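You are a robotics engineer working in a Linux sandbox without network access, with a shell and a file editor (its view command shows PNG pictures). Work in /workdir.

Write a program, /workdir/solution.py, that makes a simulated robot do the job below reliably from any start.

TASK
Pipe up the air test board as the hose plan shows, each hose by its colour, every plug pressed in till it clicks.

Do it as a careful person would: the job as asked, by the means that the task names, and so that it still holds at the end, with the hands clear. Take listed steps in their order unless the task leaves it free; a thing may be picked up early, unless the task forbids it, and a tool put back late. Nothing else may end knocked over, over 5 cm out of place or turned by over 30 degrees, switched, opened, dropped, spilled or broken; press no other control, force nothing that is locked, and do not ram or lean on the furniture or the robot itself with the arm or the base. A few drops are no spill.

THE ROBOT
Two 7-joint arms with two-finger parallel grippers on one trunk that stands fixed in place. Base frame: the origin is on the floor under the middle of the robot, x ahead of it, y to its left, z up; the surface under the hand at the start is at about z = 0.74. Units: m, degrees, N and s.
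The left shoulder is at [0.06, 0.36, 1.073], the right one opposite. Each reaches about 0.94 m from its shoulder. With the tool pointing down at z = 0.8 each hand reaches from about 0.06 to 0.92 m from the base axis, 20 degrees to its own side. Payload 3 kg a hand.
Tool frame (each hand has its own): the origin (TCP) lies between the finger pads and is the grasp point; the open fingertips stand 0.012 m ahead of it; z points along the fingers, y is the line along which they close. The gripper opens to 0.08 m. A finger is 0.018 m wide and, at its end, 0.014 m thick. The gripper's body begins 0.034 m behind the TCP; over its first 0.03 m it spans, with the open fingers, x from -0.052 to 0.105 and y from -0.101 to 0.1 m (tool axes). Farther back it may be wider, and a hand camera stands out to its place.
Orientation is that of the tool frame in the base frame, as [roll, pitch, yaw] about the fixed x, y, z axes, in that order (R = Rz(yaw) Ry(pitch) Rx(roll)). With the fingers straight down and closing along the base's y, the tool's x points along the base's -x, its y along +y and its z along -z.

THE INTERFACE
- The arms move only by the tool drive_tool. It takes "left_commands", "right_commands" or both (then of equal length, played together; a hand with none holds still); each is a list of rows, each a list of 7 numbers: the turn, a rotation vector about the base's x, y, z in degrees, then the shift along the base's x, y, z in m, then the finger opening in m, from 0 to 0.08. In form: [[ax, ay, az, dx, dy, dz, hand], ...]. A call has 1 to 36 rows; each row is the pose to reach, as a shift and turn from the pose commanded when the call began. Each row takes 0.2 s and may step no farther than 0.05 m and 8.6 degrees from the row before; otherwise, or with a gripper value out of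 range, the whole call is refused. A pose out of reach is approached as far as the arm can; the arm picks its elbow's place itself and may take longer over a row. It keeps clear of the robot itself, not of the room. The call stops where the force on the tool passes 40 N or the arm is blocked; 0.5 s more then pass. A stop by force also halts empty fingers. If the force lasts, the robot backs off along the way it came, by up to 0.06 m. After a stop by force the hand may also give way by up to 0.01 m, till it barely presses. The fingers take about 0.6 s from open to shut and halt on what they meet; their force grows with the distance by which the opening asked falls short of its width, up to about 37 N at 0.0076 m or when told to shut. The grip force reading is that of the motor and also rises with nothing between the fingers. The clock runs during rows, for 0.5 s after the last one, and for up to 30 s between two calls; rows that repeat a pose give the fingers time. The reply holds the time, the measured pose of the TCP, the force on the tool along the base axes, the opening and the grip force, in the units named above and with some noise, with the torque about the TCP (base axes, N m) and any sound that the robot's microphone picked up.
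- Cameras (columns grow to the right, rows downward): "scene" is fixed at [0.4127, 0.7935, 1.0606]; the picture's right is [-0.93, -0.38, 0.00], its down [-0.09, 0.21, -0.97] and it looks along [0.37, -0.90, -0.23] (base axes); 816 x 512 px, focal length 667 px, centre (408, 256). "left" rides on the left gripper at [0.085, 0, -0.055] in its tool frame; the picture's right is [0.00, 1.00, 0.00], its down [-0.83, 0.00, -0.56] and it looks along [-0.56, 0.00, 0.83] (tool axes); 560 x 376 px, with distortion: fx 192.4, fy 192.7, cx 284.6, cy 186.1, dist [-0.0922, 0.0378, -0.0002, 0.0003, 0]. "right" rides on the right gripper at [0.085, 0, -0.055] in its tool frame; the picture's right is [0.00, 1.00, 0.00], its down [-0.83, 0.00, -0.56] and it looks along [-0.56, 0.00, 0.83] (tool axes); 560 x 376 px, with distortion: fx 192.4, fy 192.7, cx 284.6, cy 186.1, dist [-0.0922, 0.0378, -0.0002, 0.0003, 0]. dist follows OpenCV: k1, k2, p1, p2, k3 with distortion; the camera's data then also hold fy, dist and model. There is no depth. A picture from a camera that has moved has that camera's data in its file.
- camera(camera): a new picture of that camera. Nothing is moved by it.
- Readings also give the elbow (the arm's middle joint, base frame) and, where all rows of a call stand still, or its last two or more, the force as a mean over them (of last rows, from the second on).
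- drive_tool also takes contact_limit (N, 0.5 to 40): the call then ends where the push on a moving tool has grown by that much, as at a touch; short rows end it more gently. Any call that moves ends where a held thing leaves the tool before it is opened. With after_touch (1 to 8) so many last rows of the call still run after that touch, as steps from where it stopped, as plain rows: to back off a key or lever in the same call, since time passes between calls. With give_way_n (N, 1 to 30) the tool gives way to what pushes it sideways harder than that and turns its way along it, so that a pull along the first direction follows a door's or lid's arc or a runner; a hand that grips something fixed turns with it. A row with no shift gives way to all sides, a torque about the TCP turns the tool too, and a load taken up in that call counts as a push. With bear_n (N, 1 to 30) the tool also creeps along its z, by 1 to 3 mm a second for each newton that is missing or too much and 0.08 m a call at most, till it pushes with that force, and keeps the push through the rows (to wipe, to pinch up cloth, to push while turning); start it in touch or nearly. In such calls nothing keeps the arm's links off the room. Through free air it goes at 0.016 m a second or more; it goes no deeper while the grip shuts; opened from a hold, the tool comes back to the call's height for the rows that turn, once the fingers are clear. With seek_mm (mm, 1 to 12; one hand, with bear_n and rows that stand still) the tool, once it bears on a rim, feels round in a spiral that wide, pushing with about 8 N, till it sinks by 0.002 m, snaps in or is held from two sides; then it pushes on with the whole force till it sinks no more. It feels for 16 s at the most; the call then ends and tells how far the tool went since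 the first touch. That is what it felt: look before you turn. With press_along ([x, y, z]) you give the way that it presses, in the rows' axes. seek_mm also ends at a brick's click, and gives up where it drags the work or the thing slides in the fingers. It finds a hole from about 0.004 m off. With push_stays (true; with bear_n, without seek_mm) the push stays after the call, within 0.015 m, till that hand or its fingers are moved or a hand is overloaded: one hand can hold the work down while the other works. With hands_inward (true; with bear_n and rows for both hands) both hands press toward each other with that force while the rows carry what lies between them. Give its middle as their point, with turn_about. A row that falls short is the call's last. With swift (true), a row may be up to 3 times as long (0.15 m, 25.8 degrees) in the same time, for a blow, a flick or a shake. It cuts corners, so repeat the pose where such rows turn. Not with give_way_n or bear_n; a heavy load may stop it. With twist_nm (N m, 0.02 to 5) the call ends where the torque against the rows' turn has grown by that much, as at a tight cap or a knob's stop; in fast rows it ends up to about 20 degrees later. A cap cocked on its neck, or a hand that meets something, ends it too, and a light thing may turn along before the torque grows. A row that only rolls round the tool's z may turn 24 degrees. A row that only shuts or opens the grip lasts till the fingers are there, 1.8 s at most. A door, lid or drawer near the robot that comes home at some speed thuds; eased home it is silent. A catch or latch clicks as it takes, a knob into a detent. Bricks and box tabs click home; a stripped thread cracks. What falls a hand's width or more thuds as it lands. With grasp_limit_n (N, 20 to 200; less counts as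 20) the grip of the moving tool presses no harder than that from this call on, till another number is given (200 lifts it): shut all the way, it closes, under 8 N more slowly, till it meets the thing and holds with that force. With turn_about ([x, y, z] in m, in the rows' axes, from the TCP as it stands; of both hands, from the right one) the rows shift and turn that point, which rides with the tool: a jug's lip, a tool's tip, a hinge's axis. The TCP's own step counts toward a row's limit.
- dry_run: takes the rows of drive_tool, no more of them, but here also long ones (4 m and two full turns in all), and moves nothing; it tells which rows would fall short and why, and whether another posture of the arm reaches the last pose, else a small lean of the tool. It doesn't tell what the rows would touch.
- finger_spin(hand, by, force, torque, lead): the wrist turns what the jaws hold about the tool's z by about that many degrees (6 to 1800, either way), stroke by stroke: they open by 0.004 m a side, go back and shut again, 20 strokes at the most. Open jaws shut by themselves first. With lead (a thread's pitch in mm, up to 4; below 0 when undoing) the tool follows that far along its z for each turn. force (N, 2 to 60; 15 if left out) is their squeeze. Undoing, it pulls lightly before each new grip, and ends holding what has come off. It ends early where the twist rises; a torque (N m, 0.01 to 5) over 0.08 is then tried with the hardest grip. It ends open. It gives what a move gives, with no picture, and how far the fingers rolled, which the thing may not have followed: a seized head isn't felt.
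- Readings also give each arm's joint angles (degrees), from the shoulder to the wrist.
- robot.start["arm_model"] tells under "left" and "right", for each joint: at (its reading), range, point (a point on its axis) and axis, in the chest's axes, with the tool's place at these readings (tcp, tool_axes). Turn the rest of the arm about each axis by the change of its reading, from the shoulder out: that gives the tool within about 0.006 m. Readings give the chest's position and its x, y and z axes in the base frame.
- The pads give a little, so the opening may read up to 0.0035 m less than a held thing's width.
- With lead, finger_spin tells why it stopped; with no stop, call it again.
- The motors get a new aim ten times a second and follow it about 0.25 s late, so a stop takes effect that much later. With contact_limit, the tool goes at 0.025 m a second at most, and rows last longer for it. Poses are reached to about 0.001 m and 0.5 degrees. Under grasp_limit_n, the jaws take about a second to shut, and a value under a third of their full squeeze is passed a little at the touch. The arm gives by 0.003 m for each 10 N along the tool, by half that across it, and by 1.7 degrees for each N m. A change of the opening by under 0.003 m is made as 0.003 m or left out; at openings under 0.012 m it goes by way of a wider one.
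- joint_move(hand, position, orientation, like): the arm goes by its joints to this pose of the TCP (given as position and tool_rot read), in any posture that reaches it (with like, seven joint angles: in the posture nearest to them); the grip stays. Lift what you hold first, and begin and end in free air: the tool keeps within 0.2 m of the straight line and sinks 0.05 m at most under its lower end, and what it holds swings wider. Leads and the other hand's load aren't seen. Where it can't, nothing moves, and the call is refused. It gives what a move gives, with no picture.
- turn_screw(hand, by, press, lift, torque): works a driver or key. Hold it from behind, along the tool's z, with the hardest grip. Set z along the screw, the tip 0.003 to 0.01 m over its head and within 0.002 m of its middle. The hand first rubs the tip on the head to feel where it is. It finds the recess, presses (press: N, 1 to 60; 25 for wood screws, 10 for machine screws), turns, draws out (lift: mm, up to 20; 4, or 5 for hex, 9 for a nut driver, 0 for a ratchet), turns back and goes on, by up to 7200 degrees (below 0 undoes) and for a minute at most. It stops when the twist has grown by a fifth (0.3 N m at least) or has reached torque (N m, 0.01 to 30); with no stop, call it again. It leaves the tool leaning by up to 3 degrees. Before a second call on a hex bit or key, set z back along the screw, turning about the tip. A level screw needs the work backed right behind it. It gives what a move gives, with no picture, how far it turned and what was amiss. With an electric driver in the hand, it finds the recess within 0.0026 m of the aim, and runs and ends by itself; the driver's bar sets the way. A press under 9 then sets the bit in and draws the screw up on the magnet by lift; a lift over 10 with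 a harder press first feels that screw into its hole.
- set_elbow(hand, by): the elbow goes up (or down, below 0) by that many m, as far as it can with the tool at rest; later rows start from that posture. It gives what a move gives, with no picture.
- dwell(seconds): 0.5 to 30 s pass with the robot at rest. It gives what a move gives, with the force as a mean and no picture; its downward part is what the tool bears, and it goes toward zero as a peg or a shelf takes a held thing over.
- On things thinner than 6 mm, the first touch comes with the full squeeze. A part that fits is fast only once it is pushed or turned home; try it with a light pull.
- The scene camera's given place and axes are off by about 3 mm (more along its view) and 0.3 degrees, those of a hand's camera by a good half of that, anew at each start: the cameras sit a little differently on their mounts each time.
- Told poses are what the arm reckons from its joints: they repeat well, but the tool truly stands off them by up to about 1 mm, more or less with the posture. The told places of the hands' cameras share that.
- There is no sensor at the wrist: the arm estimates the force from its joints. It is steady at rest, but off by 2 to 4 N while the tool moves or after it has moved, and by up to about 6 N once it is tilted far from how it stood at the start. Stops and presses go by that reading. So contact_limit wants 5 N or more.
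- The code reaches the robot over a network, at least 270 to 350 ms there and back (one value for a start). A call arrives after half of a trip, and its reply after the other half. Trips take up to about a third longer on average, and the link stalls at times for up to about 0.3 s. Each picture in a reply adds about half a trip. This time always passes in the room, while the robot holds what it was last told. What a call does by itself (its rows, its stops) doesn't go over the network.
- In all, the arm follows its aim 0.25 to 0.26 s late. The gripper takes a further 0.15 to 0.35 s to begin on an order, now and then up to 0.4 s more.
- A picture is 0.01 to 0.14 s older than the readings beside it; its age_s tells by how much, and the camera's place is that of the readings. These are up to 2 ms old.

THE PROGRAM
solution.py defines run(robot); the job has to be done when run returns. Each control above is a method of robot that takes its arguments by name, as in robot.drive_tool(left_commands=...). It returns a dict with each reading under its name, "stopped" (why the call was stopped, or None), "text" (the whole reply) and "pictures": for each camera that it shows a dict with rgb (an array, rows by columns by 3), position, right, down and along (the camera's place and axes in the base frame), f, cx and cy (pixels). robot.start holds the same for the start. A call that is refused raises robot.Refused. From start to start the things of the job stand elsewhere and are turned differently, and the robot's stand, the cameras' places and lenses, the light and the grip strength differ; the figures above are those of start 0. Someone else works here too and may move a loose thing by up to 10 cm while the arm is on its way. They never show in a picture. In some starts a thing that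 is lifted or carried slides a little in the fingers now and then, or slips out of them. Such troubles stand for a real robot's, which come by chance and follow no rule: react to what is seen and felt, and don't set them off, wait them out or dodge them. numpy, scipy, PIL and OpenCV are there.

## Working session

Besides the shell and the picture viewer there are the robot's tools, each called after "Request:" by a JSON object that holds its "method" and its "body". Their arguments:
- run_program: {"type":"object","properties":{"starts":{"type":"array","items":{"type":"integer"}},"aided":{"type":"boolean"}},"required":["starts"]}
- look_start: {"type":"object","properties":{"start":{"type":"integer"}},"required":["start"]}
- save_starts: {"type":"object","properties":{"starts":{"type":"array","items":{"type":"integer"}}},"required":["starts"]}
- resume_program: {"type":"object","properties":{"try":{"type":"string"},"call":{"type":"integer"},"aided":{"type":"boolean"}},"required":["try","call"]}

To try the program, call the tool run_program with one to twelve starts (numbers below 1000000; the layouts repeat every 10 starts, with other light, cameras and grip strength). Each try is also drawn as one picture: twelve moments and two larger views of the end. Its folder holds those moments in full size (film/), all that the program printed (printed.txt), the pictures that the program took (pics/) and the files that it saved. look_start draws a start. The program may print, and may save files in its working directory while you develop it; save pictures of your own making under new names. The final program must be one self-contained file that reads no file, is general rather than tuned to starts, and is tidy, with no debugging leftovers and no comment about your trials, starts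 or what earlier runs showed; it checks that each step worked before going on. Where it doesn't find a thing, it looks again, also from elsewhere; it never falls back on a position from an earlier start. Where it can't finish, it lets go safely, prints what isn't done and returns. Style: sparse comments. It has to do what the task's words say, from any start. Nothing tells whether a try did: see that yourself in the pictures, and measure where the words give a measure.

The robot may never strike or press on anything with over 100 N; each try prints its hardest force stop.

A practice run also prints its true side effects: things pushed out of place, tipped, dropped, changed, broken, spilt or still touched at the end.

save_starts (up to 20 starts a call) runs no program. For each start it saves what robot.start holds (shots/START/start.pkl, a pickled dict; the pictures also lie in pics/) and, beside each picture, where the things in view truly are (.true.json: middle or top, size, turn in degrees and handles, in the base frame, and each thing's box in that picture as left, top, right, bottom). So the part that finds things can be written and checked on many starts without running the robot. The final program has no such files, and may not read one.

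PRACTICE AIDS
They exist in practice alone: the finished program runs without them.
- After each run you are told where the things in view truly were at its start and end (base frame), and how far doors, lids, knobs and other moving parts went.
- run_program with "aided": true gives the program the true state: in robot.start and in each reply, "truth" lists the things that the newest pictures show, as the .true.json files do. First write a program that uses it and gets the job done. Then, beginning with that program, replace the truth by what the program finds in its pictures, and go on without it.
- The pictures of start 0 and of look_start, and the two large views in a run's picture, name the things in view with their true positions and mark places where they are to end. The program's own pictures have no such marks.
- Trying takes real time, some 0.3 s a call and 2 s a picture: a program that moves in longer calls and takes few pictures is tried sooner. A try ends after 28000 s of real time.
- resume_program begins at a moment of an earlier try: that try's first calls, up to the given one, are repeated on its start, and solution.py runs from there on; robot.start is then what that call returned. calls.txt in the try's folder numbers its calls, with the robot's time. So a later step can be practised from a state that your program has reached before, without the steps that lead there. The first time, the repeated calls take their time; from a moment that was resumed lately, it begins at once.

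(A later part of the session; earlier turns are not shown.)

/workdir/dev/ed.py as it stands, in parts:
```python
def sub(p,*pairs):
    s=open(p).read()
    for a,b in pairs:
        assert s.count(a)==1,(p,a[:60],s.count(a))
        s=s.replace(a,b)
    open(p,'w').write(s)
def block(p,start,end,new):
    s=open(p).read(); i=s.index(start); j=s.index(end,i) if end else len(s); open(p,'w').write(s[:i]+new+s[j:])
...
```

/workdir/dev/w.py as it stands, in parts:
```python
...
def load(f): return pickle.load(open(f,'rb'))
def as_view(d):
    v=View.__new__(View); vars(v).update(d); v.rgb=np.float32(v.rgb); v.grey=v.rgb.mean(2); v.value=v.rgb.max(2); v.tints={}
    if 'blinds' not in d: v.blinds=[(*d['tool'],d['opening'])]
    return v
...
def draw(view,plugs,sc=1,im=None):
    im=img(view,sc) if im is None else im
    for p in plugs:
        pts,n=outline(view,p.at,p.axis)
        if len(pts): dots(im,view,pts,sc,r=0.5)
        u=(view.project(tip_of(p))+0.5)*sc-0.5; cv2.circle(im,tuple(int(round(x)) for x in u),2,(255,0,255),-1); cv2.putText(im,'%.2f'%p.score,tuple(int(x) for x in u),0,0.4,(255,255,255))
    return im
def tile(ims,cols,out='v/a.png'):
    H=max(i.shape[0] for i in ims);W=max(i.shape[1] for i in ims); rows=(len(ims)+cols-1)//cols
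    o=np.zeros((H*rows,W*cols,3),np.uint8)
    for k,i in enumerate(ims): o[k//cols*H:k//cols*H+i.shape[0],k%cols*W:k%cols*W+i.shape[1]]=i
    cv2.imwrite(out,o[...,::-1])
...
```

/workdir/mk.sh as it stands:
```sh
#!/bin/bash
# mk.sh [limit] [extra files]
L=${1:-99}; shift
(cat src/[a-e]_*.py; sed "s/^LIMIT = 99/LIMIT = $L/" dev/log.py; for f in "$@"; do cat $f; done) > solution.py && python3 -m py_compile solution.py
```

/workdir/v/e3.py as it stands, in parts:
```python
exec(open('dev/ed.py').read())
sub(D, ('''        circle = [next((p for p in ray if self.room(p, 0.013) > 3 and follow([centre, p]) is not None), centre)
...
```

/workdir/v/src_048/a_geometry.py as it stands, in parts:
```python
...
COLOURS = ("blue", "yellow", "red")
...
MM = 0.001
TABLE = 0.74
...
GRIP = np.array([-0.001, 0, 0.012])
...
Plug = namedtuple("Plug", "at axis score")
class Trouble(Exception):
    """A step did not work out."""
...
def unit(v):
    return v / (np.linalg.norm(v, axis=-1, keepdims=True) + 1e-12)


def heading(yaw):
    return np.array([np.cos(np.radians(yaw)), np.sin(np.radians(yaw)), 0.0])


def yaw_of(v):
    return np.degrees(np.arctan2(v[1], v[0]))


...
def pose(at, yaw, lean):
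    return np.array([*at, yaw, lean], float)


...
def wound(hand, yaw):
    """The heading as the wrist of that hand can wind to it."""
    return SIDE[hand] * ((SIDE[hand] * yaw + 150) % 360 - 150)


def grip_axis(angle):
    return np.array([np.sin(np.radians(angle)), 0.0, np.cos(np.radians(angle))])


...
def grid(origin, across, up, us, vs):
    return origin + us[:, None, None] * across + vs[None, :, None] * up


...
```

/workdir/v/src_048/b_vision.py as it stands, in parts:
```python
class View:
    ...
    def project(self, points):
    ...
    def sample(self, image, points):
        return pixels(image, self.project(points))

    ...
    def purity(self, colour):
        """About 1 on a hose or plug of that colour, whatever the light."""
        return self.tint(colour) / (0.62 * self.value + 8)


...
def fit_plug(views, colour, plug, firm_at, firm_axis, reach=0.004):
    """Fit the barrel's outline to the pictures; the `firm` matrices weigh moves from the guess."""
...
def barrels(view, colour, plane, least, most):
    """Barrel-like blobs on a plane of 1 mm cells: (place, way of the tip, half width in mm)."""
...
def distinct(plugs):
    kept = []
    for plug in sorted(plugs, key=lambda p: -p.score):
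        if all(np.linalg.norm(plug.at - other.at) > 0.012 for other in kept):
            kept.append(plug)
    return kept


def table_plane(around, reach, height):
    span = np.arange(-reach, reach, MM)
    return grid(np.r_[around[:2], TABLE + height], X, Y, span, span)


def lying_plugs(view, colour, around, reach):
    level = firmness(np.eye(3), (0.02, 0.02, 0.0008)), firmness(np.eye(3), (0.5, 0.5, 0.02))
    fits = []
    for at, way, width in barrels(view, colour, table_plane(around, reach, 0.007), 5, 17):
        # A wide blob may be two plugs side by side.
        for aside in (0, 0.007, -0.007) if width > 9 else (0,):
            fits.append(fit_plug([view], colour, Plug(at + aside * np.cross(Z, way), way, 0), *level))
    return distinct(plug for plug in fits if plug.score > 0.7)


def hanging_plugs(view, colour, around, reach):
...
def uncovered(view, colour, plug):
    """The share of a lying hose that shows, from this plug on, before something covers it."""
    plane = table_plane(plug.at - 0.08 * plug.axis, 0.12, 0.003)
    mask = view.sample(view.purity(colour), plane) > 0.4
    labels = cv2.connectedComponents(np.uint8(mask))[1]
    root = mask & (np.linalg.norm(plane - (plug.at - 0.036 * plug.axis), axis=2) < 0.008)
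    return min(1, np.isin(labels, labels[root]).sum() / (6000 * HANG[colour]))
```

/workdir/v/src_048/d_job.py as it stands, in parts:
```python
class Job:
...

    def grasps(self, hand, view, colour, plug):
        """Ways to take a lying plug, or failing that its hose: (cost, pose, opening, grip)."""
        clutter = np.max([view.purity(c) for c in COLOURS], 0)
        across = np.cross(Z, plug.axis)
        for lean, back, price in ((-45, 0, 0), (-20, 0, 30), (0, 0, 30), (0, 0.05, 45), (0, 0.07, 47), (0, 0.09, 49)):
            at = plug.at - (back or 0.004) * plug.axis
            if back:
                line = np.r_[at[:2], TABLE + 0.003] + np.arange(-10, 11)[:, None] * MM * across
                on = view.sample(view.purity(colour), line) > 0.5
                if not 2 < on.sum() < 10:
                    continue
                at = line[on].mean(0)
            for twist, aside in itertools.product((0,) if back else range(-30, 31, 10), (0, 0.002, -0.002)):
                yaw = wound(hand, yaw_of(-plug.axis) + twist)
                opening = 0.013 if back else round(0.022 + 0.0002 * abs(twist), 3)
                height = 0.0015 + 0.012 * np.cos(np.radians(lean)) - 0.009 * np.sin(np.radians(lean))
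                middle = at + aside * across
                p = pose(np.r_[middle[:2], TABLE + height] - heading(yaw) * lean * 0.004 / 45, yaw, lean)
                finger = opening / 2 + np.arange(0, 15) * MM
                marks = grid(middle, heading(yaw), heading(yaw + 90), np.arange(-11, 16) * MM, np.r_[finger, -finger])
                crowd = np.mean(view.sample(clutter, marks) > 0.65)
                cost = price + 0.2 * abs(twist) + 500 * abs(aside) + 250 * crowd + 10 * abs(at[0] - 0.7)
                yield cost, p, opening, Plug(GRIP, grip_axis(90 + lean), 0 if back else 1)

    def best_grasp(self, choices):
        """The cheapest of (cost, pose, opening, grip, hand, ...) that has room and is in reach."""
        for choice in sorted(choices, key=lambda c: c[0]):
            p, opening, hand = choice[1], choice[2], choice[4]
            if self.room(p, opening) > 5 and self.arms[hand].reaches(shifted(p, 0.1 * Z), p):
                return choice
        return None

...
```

View /workdir/v/a.png

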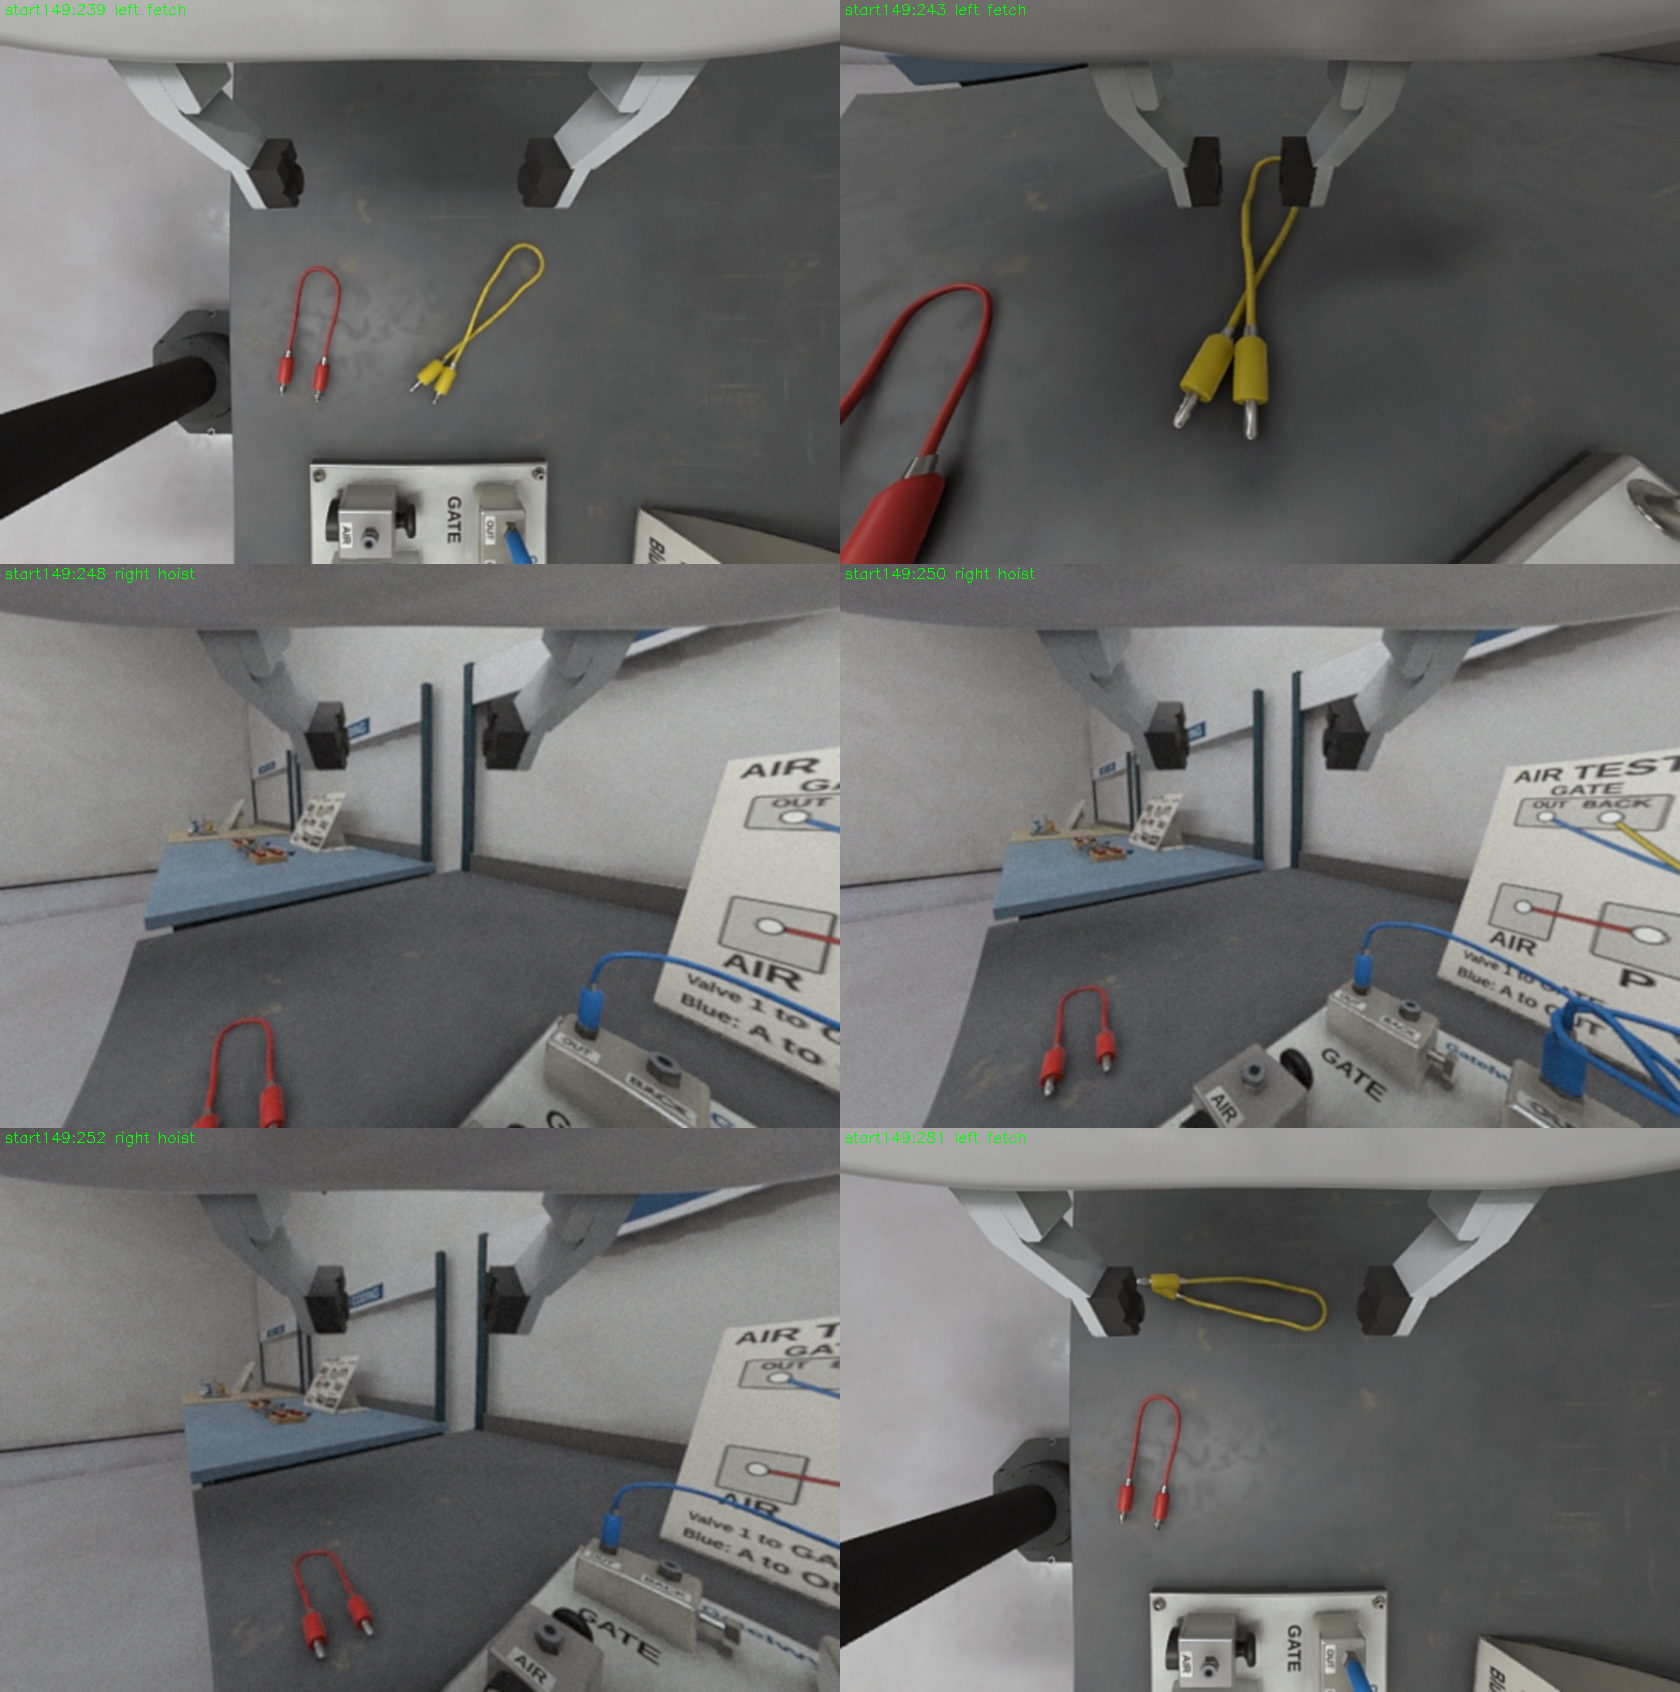

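```bash
cd /workdir && ls runs/048_start149/*.pkl | xargs -n1 basename | tr '\n' ' ' | cut -c1-3000; cat > /tmp/t.py <<'E'
exec(open('dev/w.py').read())
ims=[]
for n in (239,243,281,284,287,290):
    D=load(f'runs/048_start149/v{n:04d}.pkl'); v=as_view(D['view'])
    b=barrels(v,'yellow',table_plane(v.at,0.35,0.007),5,17)
    P=lying_plugs(v,'yellow',v.at,0.35)
    print(n,v.hand,[(np.round(a*1000),round(float(yaw_of(w))),round(float(d),1)) for a,w,d in b],[(np.round(p.at*1000),round(float(yaw_of(p.axis))),round(p.score,2)) for p in P])
    im=draw(v,P,4)
    if b:
        u=(v.project(b[0][0])*4).astype(int); x0=max(0,u[0]-260);y0=max(0,u[1]-260)
        ims.append(im[y0:y0+520,x0:x0+520][::-1,::-1])
tile(ims,3)
E
rm -f v/a.png; python3 /tmp/t.py
```

```text
m0036.pkl m0049.pkl m0082.pkl m0094.pkl m0127.pkl m0140.pkl m0171.pkl m0183.pkl m0214.pkl m0228.pkl s0000.pkl s0012.pkl s0020.pkl s0030.pkl s0036.pkl s0037.pkl s0044.pkl s0049.pkl s0051.pkl s0058.pkl s0066.pkl s0076.pkl s0082.pkl s0084.pkl s0089.pkl s0094.pkl s0096.pkl s0105.pkl s0113.pkl s0123.pkl s0127.pkl s0129.pkl s0134.pkl s0140.pkl s0142.pkl s0149.pkl s0157.pkl s0167.pkl s0171.pkl s0173.pkl s0178.pkl s0183.pkl s0185.pkl s0192.pkl s0200.pkl s0210.pkl s0214.pkl s0216.pkl s0222.pkl s0228.pkl s0230.pkl s0237.pkl s0245.pkl s0252.pkl s0255.pkl s0261.pkl s0264.pkl s0270.pkl s0273.pkl s0276.pkl s0279.pkl s0291.pkl s0294.pkl s0306.pkl s0309.pkl s0321.pkl s0324.pkl s0325.pkl s0327.pkl s0336.pkl s0339.pkl s0351.pkl s0354.pkl s0366.pkl s0369.pkl s0370.pkl s0372.pkl s0384.pkl s0387.pkl s0399.pkl s0402.pkl s0414.pkl v0002.pkl v0003.pkl v0005.pkl v0006.pkl v0011.pkl v0012.pkl v0014.pkl v0015.pkl v0018.pkl v0024.pkl v0026.pkl v0028.pkl v0035.pkl v0036.pkl v0041.pkl v0042.pkl v0048.pkl v0049.pkl v0054.pkl v0055.pkl v0060.pkl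 v0061.pkl v0064.pkl v0070.pkl v0072.pkl v0074.pkl v0081.pkl v0082.pkl v0087.pkl v0088.pkl v0093.pkl v0094.pkl v0101.pkl v0102.pkl v0107.pkl v0108.pkl v0111.pkl v0117.pkl v0119.pkl v0121.pkl v0126.pkl v0127.pkl v0132.pkl v0133.pkl v0139.pkl v0140.pkl v0145.pkl v0146.pkl v0151.pkl v0152.pkl v0155.pkl v0161.pkl v0163.pkl v0165.pkl v0170.pkl v0171.pkl v0176.pkl v0177.pkl v0182.pkl v0183.pkl v0189.pkl v0190.pkl v0194.pkl v0195.pkl v0198.pkl v0204.pkl v0206.pkl v0208.pkl v0213.pkl v0214.pkl v0220.pkl v0221.pkl v0227.pkl v0228.pkl v0233.pkl v0234.pkl v0239.pkl v0240.pkl v0243.pkl v0248.pkl v0250.pkl v0252.pkl v0257.pkl v0259.pkl v0261.pkl v0266.pkl v0268.pkl v0270.pkl v0281.pkl v0282.pkl v0284.pkl v0285.pkl v0287.pkl v0288.pkl v0290.pkl v0291.pkl v0296.pkl v0297.pkl v0299.pkl v0300.pkl v0302.pkl v0303.pkl v0305.pkl v0306.pkl v0311.pkl v0312.pkl v0314.pkl v0315.pkl v0317.pkl v0318.pkl v0320.pkl v0321.pkl v0329.pkl v0330.pkl v0332.pkl v0333.pkl v0336.pkl v0341.pkl v0342.pkl v0344.pkl v0345.pkl v0347.pkl v0348.pkl v0350.pkl v0351.pkl v0356.pkl v0357.pkl v0359.pkl v0360.pkl v0362.pkl v0363.pkl v0365.pkl v0366.pkl v0374.pkl v0375.pkl v0377.pkl v0378.pkl v0380.pkl v0381.pkl v0383.pkl v0384.pkl v0389.pkl v0390.pkl v0392.pkl v0393.pkl v0395.pkl v0396.pkl v0398.pkl v0399.pkl v0404.pkl v0405.pkl v0407.pkl v0408.pkl v0410.pkl v0411.pkl v0413.pkl v0414.pkl 
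239 left [(array([750., 212., 747.]), -120, 10.6), (array([769., 242., 747.]), 30, 5.8), (array([784., 263., 747.]), 54, 5.6)] [(array([754., 209., 747.]), -116, np.float64(0.88)), (array([738., 219., 747.]), -138, np.float64(0.85))]
243 left [(array([741., 222., 747.]), -144, 8.4), (array([755., 214., 747.]), -120, 8.2), (array([770., 242., 747.]), 24, 5.2)] [(array([754., 209., 747.]), -117, np.float64(0.94)), (array([738., 219., 748.]), -141, np.float64(0.87))]
281 left [(array([629., 447., 747.]), 150, 13.0)] []
284 left [(array([630., 447., 747.]), 150, 14.6)] []
287 left [(array([629., 442., 747.]), -174, 10.8)] []
290 left [(array([626., -79., 747.]), 84, 9.0), (array([ 627., -142.,  747.]), 84, 10.0), (array([632., 439., 747.]), 156, 8.0), (array([ 654., -162.,  747.]), -18, 7.0), (array([ 825., -119.,  747.]), 120, 7.6)] []
```

View /workdir/v/a.png

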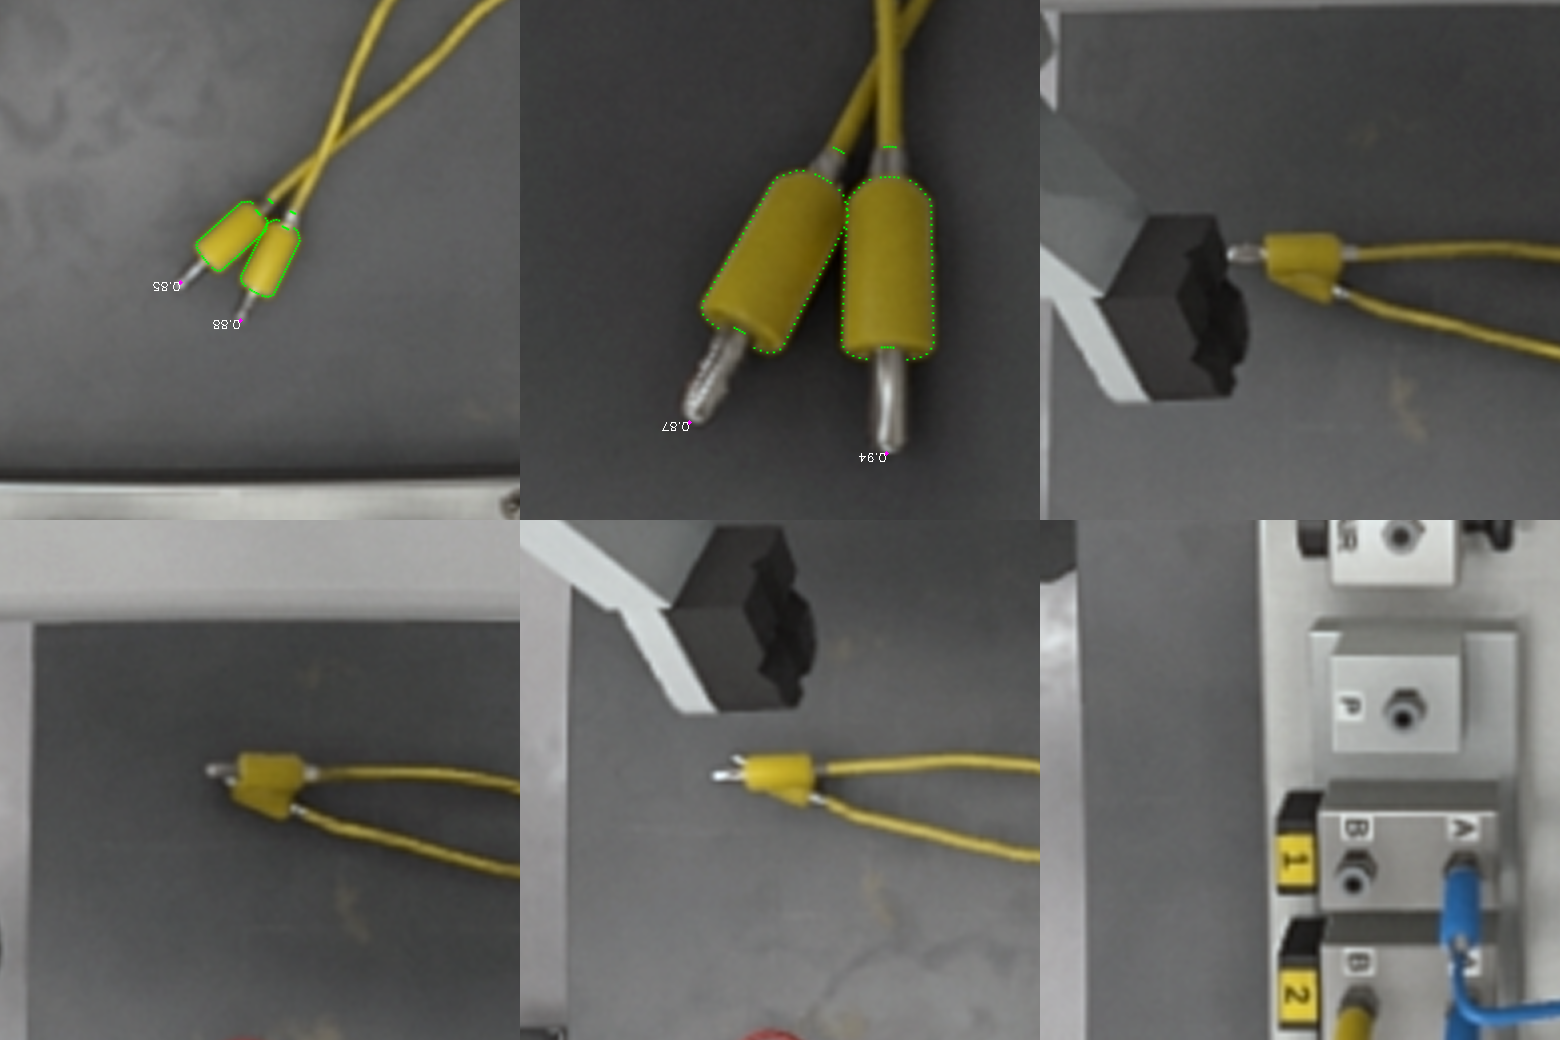

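```bash
cd /workdir && cat > /tmp/e.py <<'E'
exec(open('dev/ed.py').read())
sub(B,('''def lying_plugs(view, colour, around, reach):
    level =''','''def lying_plugs(view, colour, around, reach):
    """Plugs on the table; a heap of plugs that can't be told apart has score 0."""
    level ='''),
('''            fits.append(fit_plug([view], colour, Plug(at + aside * np.cross(Z, way), way, 0), *level))
    return distinct(plug for plug in fits if plug.score > 0.7)
''','''            fit = fit_plug([view], colour, Plug(at + aside * np.cross(Z, way), way, 0), *level)
            plugs.append(fit if fit.score > 0.7 else Plug(at, way, 0))
    return distinct(plugs)


def lying_strands(view, colour, around):
    """Single runs of hose that lead to a place on the table: (middle, way from that place, distance)."""
    plane = table_plane(around, 0.102, 0.003)
    mask, distances = view.sample(view.purity(colour), plane) > 0.5, np.linalg.norm(plane - around, axis=2)
    for distance in (0.05, 0.07, 0.09):
        count, labels = cv2.connectedComponents(np.uint8(mask & (np.abs(distances - distance) < 0.01)))
        for points in (plane[labels == label] for label in range(1, count)):
            if 50 < len(points) < 150:
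                at, (spreads, ways) = points.mean(0), np.linalg.eigh(np.cov(points.T))
                along = ways[:, 2] @ unit(at - around)
                if spreads[1] < 0.0019 ** 2 and abs(along) > 0.8:
                    yield at, np.sign(along) * ways[:, 2], distance
'''),
('''(0.5, 0.5, 0.02))
    fits = []
''','''(0.5, 0.5, 0.02))
    plugs = []
'''))
block(D,'    def grasps(self','    def best_grasp(self','''    def grasps(self, hand, view, colour, plug):
        """Ways to take a lying plug, or failing that its hose: (cost, pose, opening, grip)."""
        clutter = np.max([view.purity(c) for c in COLOURS], 0)
        ways = [(20 + 300 * distance + 10 * (1 + way @ plug.axis), at, yaw_of(way), 0, 0.013, 0)
                for at, way, distance in lying_strands(view, colour, plug.at)]
        if plug.score:
            ways += [(30 * (lean > -45) + 0.2 * abs(twist) + 500 * abs(aside),
                      plug.at - 0.004 * plug.axis + aside * np.cross(Z, plug.axis),
                      yaw_of(-plug.axis) + twist, lean, round(0.022 + 0.0002 * abs(twist), 3), 1)
                     for lean in (-45, -20, 0) for twist in range(-30, 31, 10) for aside in (0, 0.002, -0.002)]
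        for price, at, yaw, lean, opening, score in ways:
            height = 0.0015 + 0.012 * np.cos(np.radians(lean)) - 0.009 * np.sin(np.radians(lean))
            p = pose(np.r_[at[:2], TABLE + height] - heading(yaw) * lean * 0.004 / 45, wound(hand, yaw), lean)
            finger = np.arange(opening / 2 if score else 0.004, opening / 2 + 0.0145, MM)
            marks = grid(at, heading(yaw), heading(yaw + 90), np.arange(-11, 16) * MM, np.r_[finger, -finger])
            crowd = np.mean(view.sample(clutter, marks) > 0.65)
            yield price + 250 * crowd + 10 * abs(at[0] - 0.7), p, opening, Plug(GRIP, grip_axis(90 + lean), score)

''')
E
cat dev/ed.py; cp -r src v/src_048b 2>/dev/null; diff -r src v/src_048 && echo same
```

```text
def sub(p,*pairs):
    s=open(p).read()
    for a,b in pairs:
        assert s.count(a)==1,(p,a[:60],s.count(a))
        s=s.replace(a,b)
    open(p,'w').write(s)
def block(p,start,end,new):
    s=open(p).read(); i=s.index(start); j=s.index(end,i) if end else len(s); open(p,'w').write(s[:i]+new+s[j:])
A,B,C,D='src/a_geometry.py','src/b_vision.py','src/c_motion.py','src/d_job.py'
same
```

```bash
cd /workdir && rm -rf v/src_048b && sed -i 's/(20 + 300 \* distance + 10 \* (1 + way @ plug.axis)/(40 + 100 * distance + 30 * (1 + way @ plug.axis)/' /tmp/e.py && cat >> /tmp/e.py <<'E'
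sub(D,('''        self.link, colour = link, link[0]
        for x, y, z in ((60, 410, 150), (-20, 350, 190), (110, 480, 190), (60, 270, 190)):
            choices = []
''','''        self.link, colour, choices = link, link[0], []
        for x, y, z in ((60, 410, 150), (-20, 350, 190), (110, 480, 190), (60, 270, 190)):
'''),
('''                    extra = 25 * (1 - uncovered(view, colour, plug))
''','''                    extra = 25 * (1 - uncovered(view, colour, plug)) if plug.score else 100
'''),
('''            if choice:
                break
        else:
            raise Trouble(f"no {colour} hose was found in reach")
''','''            if choice and choice[-1].score:
                break
        if not choice:
            raise Trouble(f"no {colour} hose was found in reach")
'''),
('''            near = [q for q in lying_plugs(view, colour, plug.at, 0.1) if np.linalg.norm(q.at - plug.at) < 0.012]
''','''            near = [q for q in lying_plugs(view, colour, plug.at, 0.1)
                    if np.linalg.norm(q.at - plug.at) < (0.012 if plug.score else 0.025)]
'''),
('''        for aside, back in ((0.08, 0.09), (0.11, 0.14), (0.03, 0.14)):
            at = low + 0.04 * Z - back''','''        for aside, back, up in ((0.08, 0.09, 0), (0.11, 0.14, 0), (0.03, 0.14, 0), (0.08, 0.13, 0.07)):
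            at = low + (0.04 + up) * Z - back'''),
('''hanging_plugs(first, colour, low, 0.12)''','''hanging_plugs(first, colour, low + up * Z, 0.12)'''))
E
python3 /tmp/e.py && cat dev/resume.py dev/log.py | head -120
```

```text
# resume.py run call  -> prints a hook that restores the job's state
import sys,glob,pickle,base64
run=glob.glob('runs/'+sys.argv[1]+'*')[0]; n=int(sys.argv[2])
S=pickle.load(open(f'{run}/s{n:04d}.pkl','rb')); st=pickle.load(open('shots/0/start.pkl','rb'))
S['start']={k:st[k] for k in ('arm_model','chest position')}
print(f'''
import base64
_S = pickle.loads(base64.b64decode({base64.b64encode(pickle.dumps(S))!r}))
CALL0 = {n}
_arm = Arm.__init__
Arm.__init__ = lambda s, start, h: _arm(s, start if 'arm_model' in start else _S['start'], h)
_hands = Hands.__init__
def _hnew(s, robot):
    if 'left_position' not in robot.start:
        robot.start.update({{k: v for k, v in robot.dwell(seconds=0.5).items() if k != 'pictures'}})
    _hands(s, robot)
Hands.__init__ = _hnew
def HOOK(job):
    H = job.hands; H.aim, H.opening, H.errors = _S['aim'], _S['opening'], _S['errors']
    for h, x in _S['held'].items(): job.held[h] = x and Plug(*x)
    job.link, job.seated, job.plan = _S['link'], _S['seated'], _S['plan']
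    job.board, job.sign = Board(*_S['board']), Sign(*_S['sign'])
    for k, x in _S.get('extra', {{}}).items(): setattr(job, k, x)
    job.survey = lambda *a: None
''')


# ---- dev wrapper ----
import pickle, traceback, os
LIMIT = 99
TROUBLES = 14
def NEED(a, b): return 1000 * (np.linalg.norm(a[0] - 0.0435 * a[1] - b[0] + 0.0435 * b[1]) + 0.046)
def _dev(job):
    H = job.hands; log = open('log.txt', 'w'); n = [0, 0]; views = []; calls = [globals().get('CALL0', 0)]
    np.set_printoptions(precision=1, suppress=True, linewidth=200)
    def say(*a): print(*a, file=log, flush=True)
    class R:
        def __getattr__(s, k):
            f = getattr(ROBOT, k)
            if not callable(f) or k == 'Refused': return f
            def g(**kw):
                calls[0] += 1; return f(**kw)
            return g
    ROBOT = H.robot; H.robot = R()
    def wrap(o, name, before=None, after=None):
        f = getattr(o, name)
        def g(*a, **k):
            if before: before(*a, **k)
            r = f(*a, **k)
            if after: after(r, *a, **k)
            return r
        setattr(o, name, g)
    def short(h):
        p, A = H.measured(h); p = p * 1000; yaw = yaw_of(np.cross(A[:, 1], Z)); q = (0, 0, 0, yaw, np.degrees(np.arctan2(A[:, 2] @ heading(yaw), -A[2, 2])))
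        return f"{h[0]} {p} y{q[3]:.0f} l{q[4]:.0f} F{np.round(H.force(h)).astype(int)} w{H.width(h)*1000:.1f} q{np.round(np.degrees(H.joints(h))).astype(int)[[0,2,3,4,5,6]]}"
    state = {}
    def pre_send(rows, limits):
        now = {h: (H.pose(h), round(max(H.opening[h], 0.013), 3)) for h in HANDS}; g = r = 999; need = 0
        for row in rows[:36]:
            now.update({h: (p, round(max(o, 0.013), 3)) for h, (p, o) in row.items()})
            g = min(g, hands_gap(*now.values()))
            ends = [(now[h][0][:3] + axes_of(now[h][0]) @ x.at, axes_of(now[h][0]) @ x.axis) for h, x in job.held.items() if x]
            if job.link and ends: ends += [(job.board.port(k) + SEAT * Z, -Z) for k in job.link[1:] if k in job.seated]
            if len(ends) == 2: need = max(need, NEED(*ends))
            if job.sign: r = min([r] + [job.room(p, round(max(o, 0.013), 3)) for p, o in row.values()])
        state.update(g=g, r=r, need=need, used=list(rows[0]))
    def post_take(_, reading):
        t = reading['text']; notes = [l for l in t.split('\n') if l.startswith('heard') or 'reach' in l]
        say(f"  #{calls[0]} t{reading['time_s']:.0f} gap{state.get('g',0):.0f} room{state.get('r',0):.0f} need{state.get('need',0):.0f}", *[short(h) for h in state.get('used', HANDS)], reading['stopped'] or '', *notes)
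    wrap(H, 'send', pre_send); wrap(H, 'take', None, post_take)
    def post_look(v, h):
        d = {k: x for k, x in vars(v).items() if k not in ('grey', 'tints', 'value')}; d['rgb'] = v.rgb.round().clip(0, 255).astype(np.uint8)
        pickle.dump({'view': d, 'held': {h: x and tuple(x) for h, x in job.held.items()}, 'link': job.link, 'seated': job.seated, 'truth': H.reading.get('truth'),
                     'board': job.board and (*job.board.origin, job.board.yaw), 'step': state.get('step')}, open(f'v{calls[0]:04d}.pkl', 'wb'))
        say(f"  #{calls[0]} look {h}")
    wrap(H, 'look', None, post_look)
    def enter(name):
        def f(*a, **k):
            state['step'] = name
            say(f"{name} {[x for x in a if isinstance(x, str)]} after #{calls[0]}")
            if name == 'back_off':
                import sys; say('TROUBLE', sys.exc_info()[1]); n[1] += 1
            if name == 'fetch':
                n[0] += 1
                if len(job.seated) >= 2 * LIMIT: raise SystemExit
            pickle.dump({'aim': H.aim, 'opening': H.opening, 'held': {h: x and tuple(x) for h, x in job.held.items()}, 'errors': H.errors, 'link': job.link, 'seated': job.seated, 'plan': job.plan, 'extra': {k: getattr(job, k) for k in ('unlatched',)},
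                         'board': job.board and (*job.board.origin, job.board.yaw), 'sign': job.sign and (*job.sign.origin[:2], job.sign.yaw)}, open(f's{calls[0]:04d}.pkl', 'wb'))
            if n[1] > TROUBLES: raise SystemExit
        return f
    for name in ('survey', 'fetch', 'catch', 'insert', 'pivot', 'enter', 'press', 'hoist', 'unplug', 'let_go', 'back_off', 'inspect', 'sweep', 'lay_down', 'free_wrist'):
        if hasattr(job, name): wrap(job, name, enter(name))
    def post_measure(r, h, name, *a):
        p = job.held[h]; at, A = H.measured(h); pickle.dump((at + A @ p.at, A @ p.axis, p.score), open(f'm{calls[0]:04d}.pkl', 'wb')); say(f"  measured {r} at {p.at*1000} angle {grip_angle(p):.1f} side {np.degrees(p.axis[1]):.1f} tip {tip_of(p)*1000} score {p.score:.2f}")
    wrap(job, 'measure', None, post_measure)
    wrap(job, 'play', None, lambda r, *a: say(f'  play {r*1000:.1f}'))
    wrap(job, 'inspect', None, lambda r: say('  open', set(PORTS) - job.seated))
    job.say = say
    wrap(job, 'sight', None, lambda p, h, yaw, low: say(f'  sight {p.at*1000} slant {slant_of(p, yaw):.0f} aside {slant_of(p, yaw+90):.0f} score {p.score:.2f}'))
    _ho = height_over
    def ho(views, colour, port):
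        r = _ho(views, colour, port); say(f'  height {r*1000:.1f}'); return r
    globals()['height_over'] = ho


_init = Job.__init__
def _new(self, robot):
    _init(self, robot); _dev(self)
    if 'HOOK' in globals(): HOOK(self)
Job.__init__ = _new
_run = run
def run(robot):
    try: _run(robot)
    except SystemExit: print('limit')
    except Exception: print(traceback.format_exc()[-700:])
```

```bash
cd /workdir && nproc && cat > dev/cmpf.py <<'E'
import sys,pickle,glob,time
from multiprocessing import Pool
import numpy as np
def mod(d):
    ns={'__name__':'m'}; exec(''.join(open(f).read() for f in sorted(glob.glob(d+'/[a-d]_*.py'))),ns); return ns
O,N=mod('v/src_048'),mod('src')
def load(f): return pickle.load(open(f,'rb'))
class Fake:
    Refused=KeyError
    start=load('shots/0/start.pkl')
def choose(M,D,S):
    v=M['View'].__new__(M['View']); vars(v).update(D['view']); v.rgb=np.float32(v.rgb); v.grey=v.rgb.mean(2); v.value=v.rgb.max(2); v.tints={}
    j=M['Job'](Fake); j.board=M['Board'](*S['board']); j.sign=M['Sign'](*S['sign']); j.seated=D['seated']; c=D['link'][0]
    t=time.process_time(); ch=[]; P=M['lying_plugs'](v,c,v.at,0.35 if v.at[2]>0.9 else 0.12)
    for p in P:
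        extra=25*(1-M['uncovered'](v,c,p)) if p.score else 100
        ch+=[(cost+extra,*r,v.hand,p) for cost,*r in j.grasps(v.hand,v,c,p)]
    b=j.best_grasp(ch); t=time.process_time()-t
    return (b and (round(b[0]),np.round(b[1]*[1000,1000,1000,1,1]).astype(int).tolist(),b[3].score,round(float(b[5].score),2))),len(P),sum(not p.score for p in P),sum(not c[3].score for c in ch),t
def one(f):
    D=load(f)
    if D['step']!='fetch': return None
    S=load(sorted(glob.glob(f[:-9]+'s*.pkl'))[2])
    return f[5:-4],D['link'][0],choose(O,D,S),choose(N,D,S)
if __name__=='__main__':
    fs=sorted(f for r in sys.argv[1:] for f in glob.glob(f'runs/{r}*/v0*.pkl'))
    R=[r for r in Pool(4).map(one,fs,8) if r]; same=0
    for f,c,o,n in R:
        if (o[0] and o[0][1])==(n[0] and n[0][1]): same+=1
        else: print(f,c,o[:4],n[:4])
    print(len(R),same,'strands per plug old/new',sum(r[2][3] for r in R)/sum(r[2][1] for r in R),sum(r[3][3] for r in R)/sum(r[2][1] for r in R),'heaps',sum(r[3][2] for r in R),'time',np.mean([r[2][4] for r in R]),np.mean([r[3][4] for r in R]),max(r[3][4] for r in R))
E
time OMP_NUM_THREADS=1 python3 dev/cmpf.py 048
```

```text
2
048_start149/v0239 yellow ((46, [776, 251, 754, 42, 0], 0, 0.85), 2, 0, 15) ((56, [807, 276, 754, 40, 0], 0, 0.85), 4, 2, 14)
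048_start149/v0243 yellow ((52, [779, 253, 754, 63, 0], 0, 0.94), 2, 0, 18) ((55, [791, 291, 754, 65, 0], 0, 0.94), 3, 1, 11)
048_start149/v0281 yellow (None, 0, 0, 0) ((148, [693, 419, 754, -15, 0], 0, 0.0), 1, 1, 5)
048_start149/v0287 yellow (None, 0, 0, 0) ((145, [679, 448, 754, 2, 0], 0, 0.0), 1, 1, 6)
048_start149/v0296 yellow (None, 0, 0, 0) ((147, [673, 424, 754, -11, 0], 0, 0.0), 1, 1, 3)
048_start149/v0302 yellow (None, 0, 0, 0) ((145, [678, 447, 754, 2, 0], 0, 0.0), 1, 1, 6)
048_start149/v0311 yellow (None, 0, 0, 0) ((147, [673, 424, 754, -12, 0], 0, 0.0), 1, 1, 4)
048_start149/v0317 yellow (None, 0, 0, 0) ((146, [674, 422, 754, -12, 0], 0, 0.0), 1, 1, 6)
048_start149/v0329 yellow (None, 0, 0, 0) ((147, [673, 424, 754, -12, 0], 0, 0.0), 1, 1, 4)
048_start149/v0336 yellow (None, 0, 0, 0) ((146, [679, 421, 754, -12, 0], 0, 0.0), 1, 1, 4)
048_start149/v0341 yellow (None, 0, 0, 0) ((150, [712, 414, 754, -14, 0], 0, 0.0), 1, 1, 1)
048_start149/v0347 yellow (None, 0, 0, 0) ((145, [678, 447, 754, 3, 0], 0, 0.0), 1, 1, 6)
048_start149/v0356 yellow (None, 0, 0, 0) ((148, [693, 419, 754, -14, 0], 0, 0.0), 1, 1, 5)
048_start149/v0362 yellow (None, 0, 0, 0) ((145, [678, 447, 754, 3, 0], 0, 0.0), 1, 1, 6)
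048_start149/v0374 yellow (None, 0, 0, 0) ((147, [673, 424, 754, -12, 0], 0, 0.0), 1, 1, 5)
048_start149/v0380 yellow (None, 0, 0, 0) ((145, [678, 447, 754, 3, 0], 0, 0.0), 1, 1, 6)
048_start149/v0389 yellow (None, 0, 0, 0) ((148, [693, 419, 754, -14, 0], 0, 0.0), 1, 1, 5)
048_start149/v0392 yellow (None, 0, 0, 0) ((149, [681, 452, 754, -1, 0], 0, 0.0), 1, 1, 1)
048_start149/v0395 yellow (None, 0, 0, 0) ((145, [678, 448, 754, 0, 0], 0, 0.0), 1, 1, 6)
048_start149/v0404 yellow (None, 0, 0, 0) ((148, [693, 419, 754, -15, 0], 0, 0.0), 1, 1, 5)
048_start149/v0410 yellow (None, 0, 0, 0) ((145, [678, 447, 754, 2, 0], 0, 0.0), 1, 1, 6)
318 297 strands per plug old/new 7.911627906976745 5.404651162790698 heaps 484 time 0.13502693442138367 0.14768446030503135 0.7234234239999999
real	0m56.659s
user	1m43.507s
sys	0m7.590s
```

```bash
cd /workdir && time OMP_NUM_THREADS=1 python3 dev/cmpf.py 046 044 043 042 2>&1 | tail -40; python3 dev/resume.py 048_start149 237 > v/hook.py && ./mk.sh 99 v/hook.py
```

```text
043_start109/v0151 blue ((45, [700, -400, 754, -105, 0], 0, 0.97), 1, 0, 9) ((45, [700, -400, 754, -101, 0], 0, 0.97), 1, 0, 6)
043_start109/v0154 blue ((56, [700, -401, 754, -106, 0], 0, 0.97), 2, 0, 18) ((56, [700, -400, 754, -103, 0], 0, 0.97), 2, 0, 12)
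043_start109/v0270 yellow ((46, [791, 241, 754, 23, 0], 0, 0.84), 2, 0, 12) ((51, [822, 275, 754, 43, 0], 0, 0.85), 4, 2, 18)
043_start109/v0274 yellow ((50, [819, 277, 754, 46, 0], 0, 0.96), 2, 0, 15) ((50, [819, 277, 754, 42, 0], 0, 0.96), 2, 0, 8)
043_start99/v0265 yellow ((46, [781, 247, 754, 37, 0], 0, 0.85), 2, 0, 15) ((58, [802, 284, 754, 59, 0], 0, 0.89), 4, 2, 14)
043_start99/v0269 yellow ((53, [783, 249, 754, 57, 0], 0, 0.97), 2, 0, 15) ((57, [800, 285, 754, 58, 0], 0, 0.97), 2, 0, 4)
046_start139/v0239 yellow ((47, [789, 247, 754, 32, 0], 0, 0.85), 2, 0, 15) ((56, [812, 284, 754, 55, 0], 0, 0.89), 4, 2, 15)
046_start139/v0243 yellow ((52, [788, 247, 754, 30, 0], 0, 0.79), 2, 0, 18) ((54, [812, 284, 754, 56, 0], 0, 0.91), 2, 0, 6)
512 504 strands per plug old/new 8.025258323765787 4.979334098737084 heaps 390 time 0.12255308200195322 0.1307012771972656 0.4478328470000008
real	1m21.887s
user	2m27.767s
sys	0m13.917s
```

```bash
cd /workdir && python3 dev/resume.py 048_start149 279 > v/hook.py && ./mk.sh 99 v/hook.py; ls runs | tail -3
```

```text
048_start147
048_start148
048_start149
```

Request:
{"method": "resume_program", "body": {"try": "048_start149", "call": 279, "aided": false}}

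```text
start 149: the program ran to its end; ended at 1181 s after 124 calls; force stops 0; side effects: none; picture: runs/049_start149/film.png
truly, at the start (base frame, m): blue air hose middle [0.678, 0.269, 0.743]; blue hose plug middle [0.672, 0.168, 0.747], turned 8.0 degrees; blue hose plug middle [0.71, 0.174, 0.747], turned -173.0 degrees; blue air hose middle [0.669, -0.443, 0.743]; blue hose plug middle [0.675, -0.342, 0.747], turned -14.0 degrees; blue hose plug middle [0.712, -0.351, 0.747], turned 165.0 degrees; blue air hose middle [0.834, -0.409, 0.743]; blue hose plug middle [0.776, -0.326, 0.747], turned 25.0 degrees; blue hose plug middle [0.811, -0.31, 0.747], turned -157.0 degrees; yellow air hose middle [0.599, -0.387, 0.743]; yellow hose plug middle [0.56, -0.294, 0.747], turned -173.0 degrees; yellow hose plug middle [0.597, -0.286, 0.747], turned -171.0 degrees; yellow air hose middle [0.763, 0.325, 0.744]; yellow hose plug middle [0.757, 0.225, 0.747], turned -176.0 degrees; yellow hose plug middle [0.776, 0.226, 0.747], turned 180.0 degrees; yellow air hose middle [0.801, 0.333, 0.744]
truly, at the end (base frame, m): blue air hose middle [0.777, -0.11, 0.815]; blue hose plug middle [0.812, -0.034, 0.808], turned -72.0 degrees; blue hose plug middle [0.706, -0.166, 0.808], turned 173.0 degrees; blue air hose middle [0.798, -0.016, 0.841]; blue hose plug middle [0.706, -0.054, 0.808], turned -13.0 degrees; blue hose plug middle [0.812, 0.086, 0.808], turned -83.0 degrees; blue air hose middle [0.791, -0.088, 0.841]; blue hose plug middle [0.812, -0.154, 0.808], turned 27.0 degrees; blue hose plug middle [0.706, -0.11, 0.808], turned -79.0 degrees; yellow air hose middle [0.756, -0.142, 0.855]; yellow hose plug middle [0.664, -0.166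, 0.808], turned -92.0 degrees; yellow hose plug middle [0.812, -0.076, 0.808], turned 30.0 degrees; yellow air hose middle [0.765, -0.028, 0.87]; yellow hose plug middle [0.664, -0.054, 0.808], turned -17.0 degrees; yellow hose plug middle [0.812, 0.044, 0.808], turned 45.0 degrees; yellow air hose middle [0.768, -0.117, 0.858]
```

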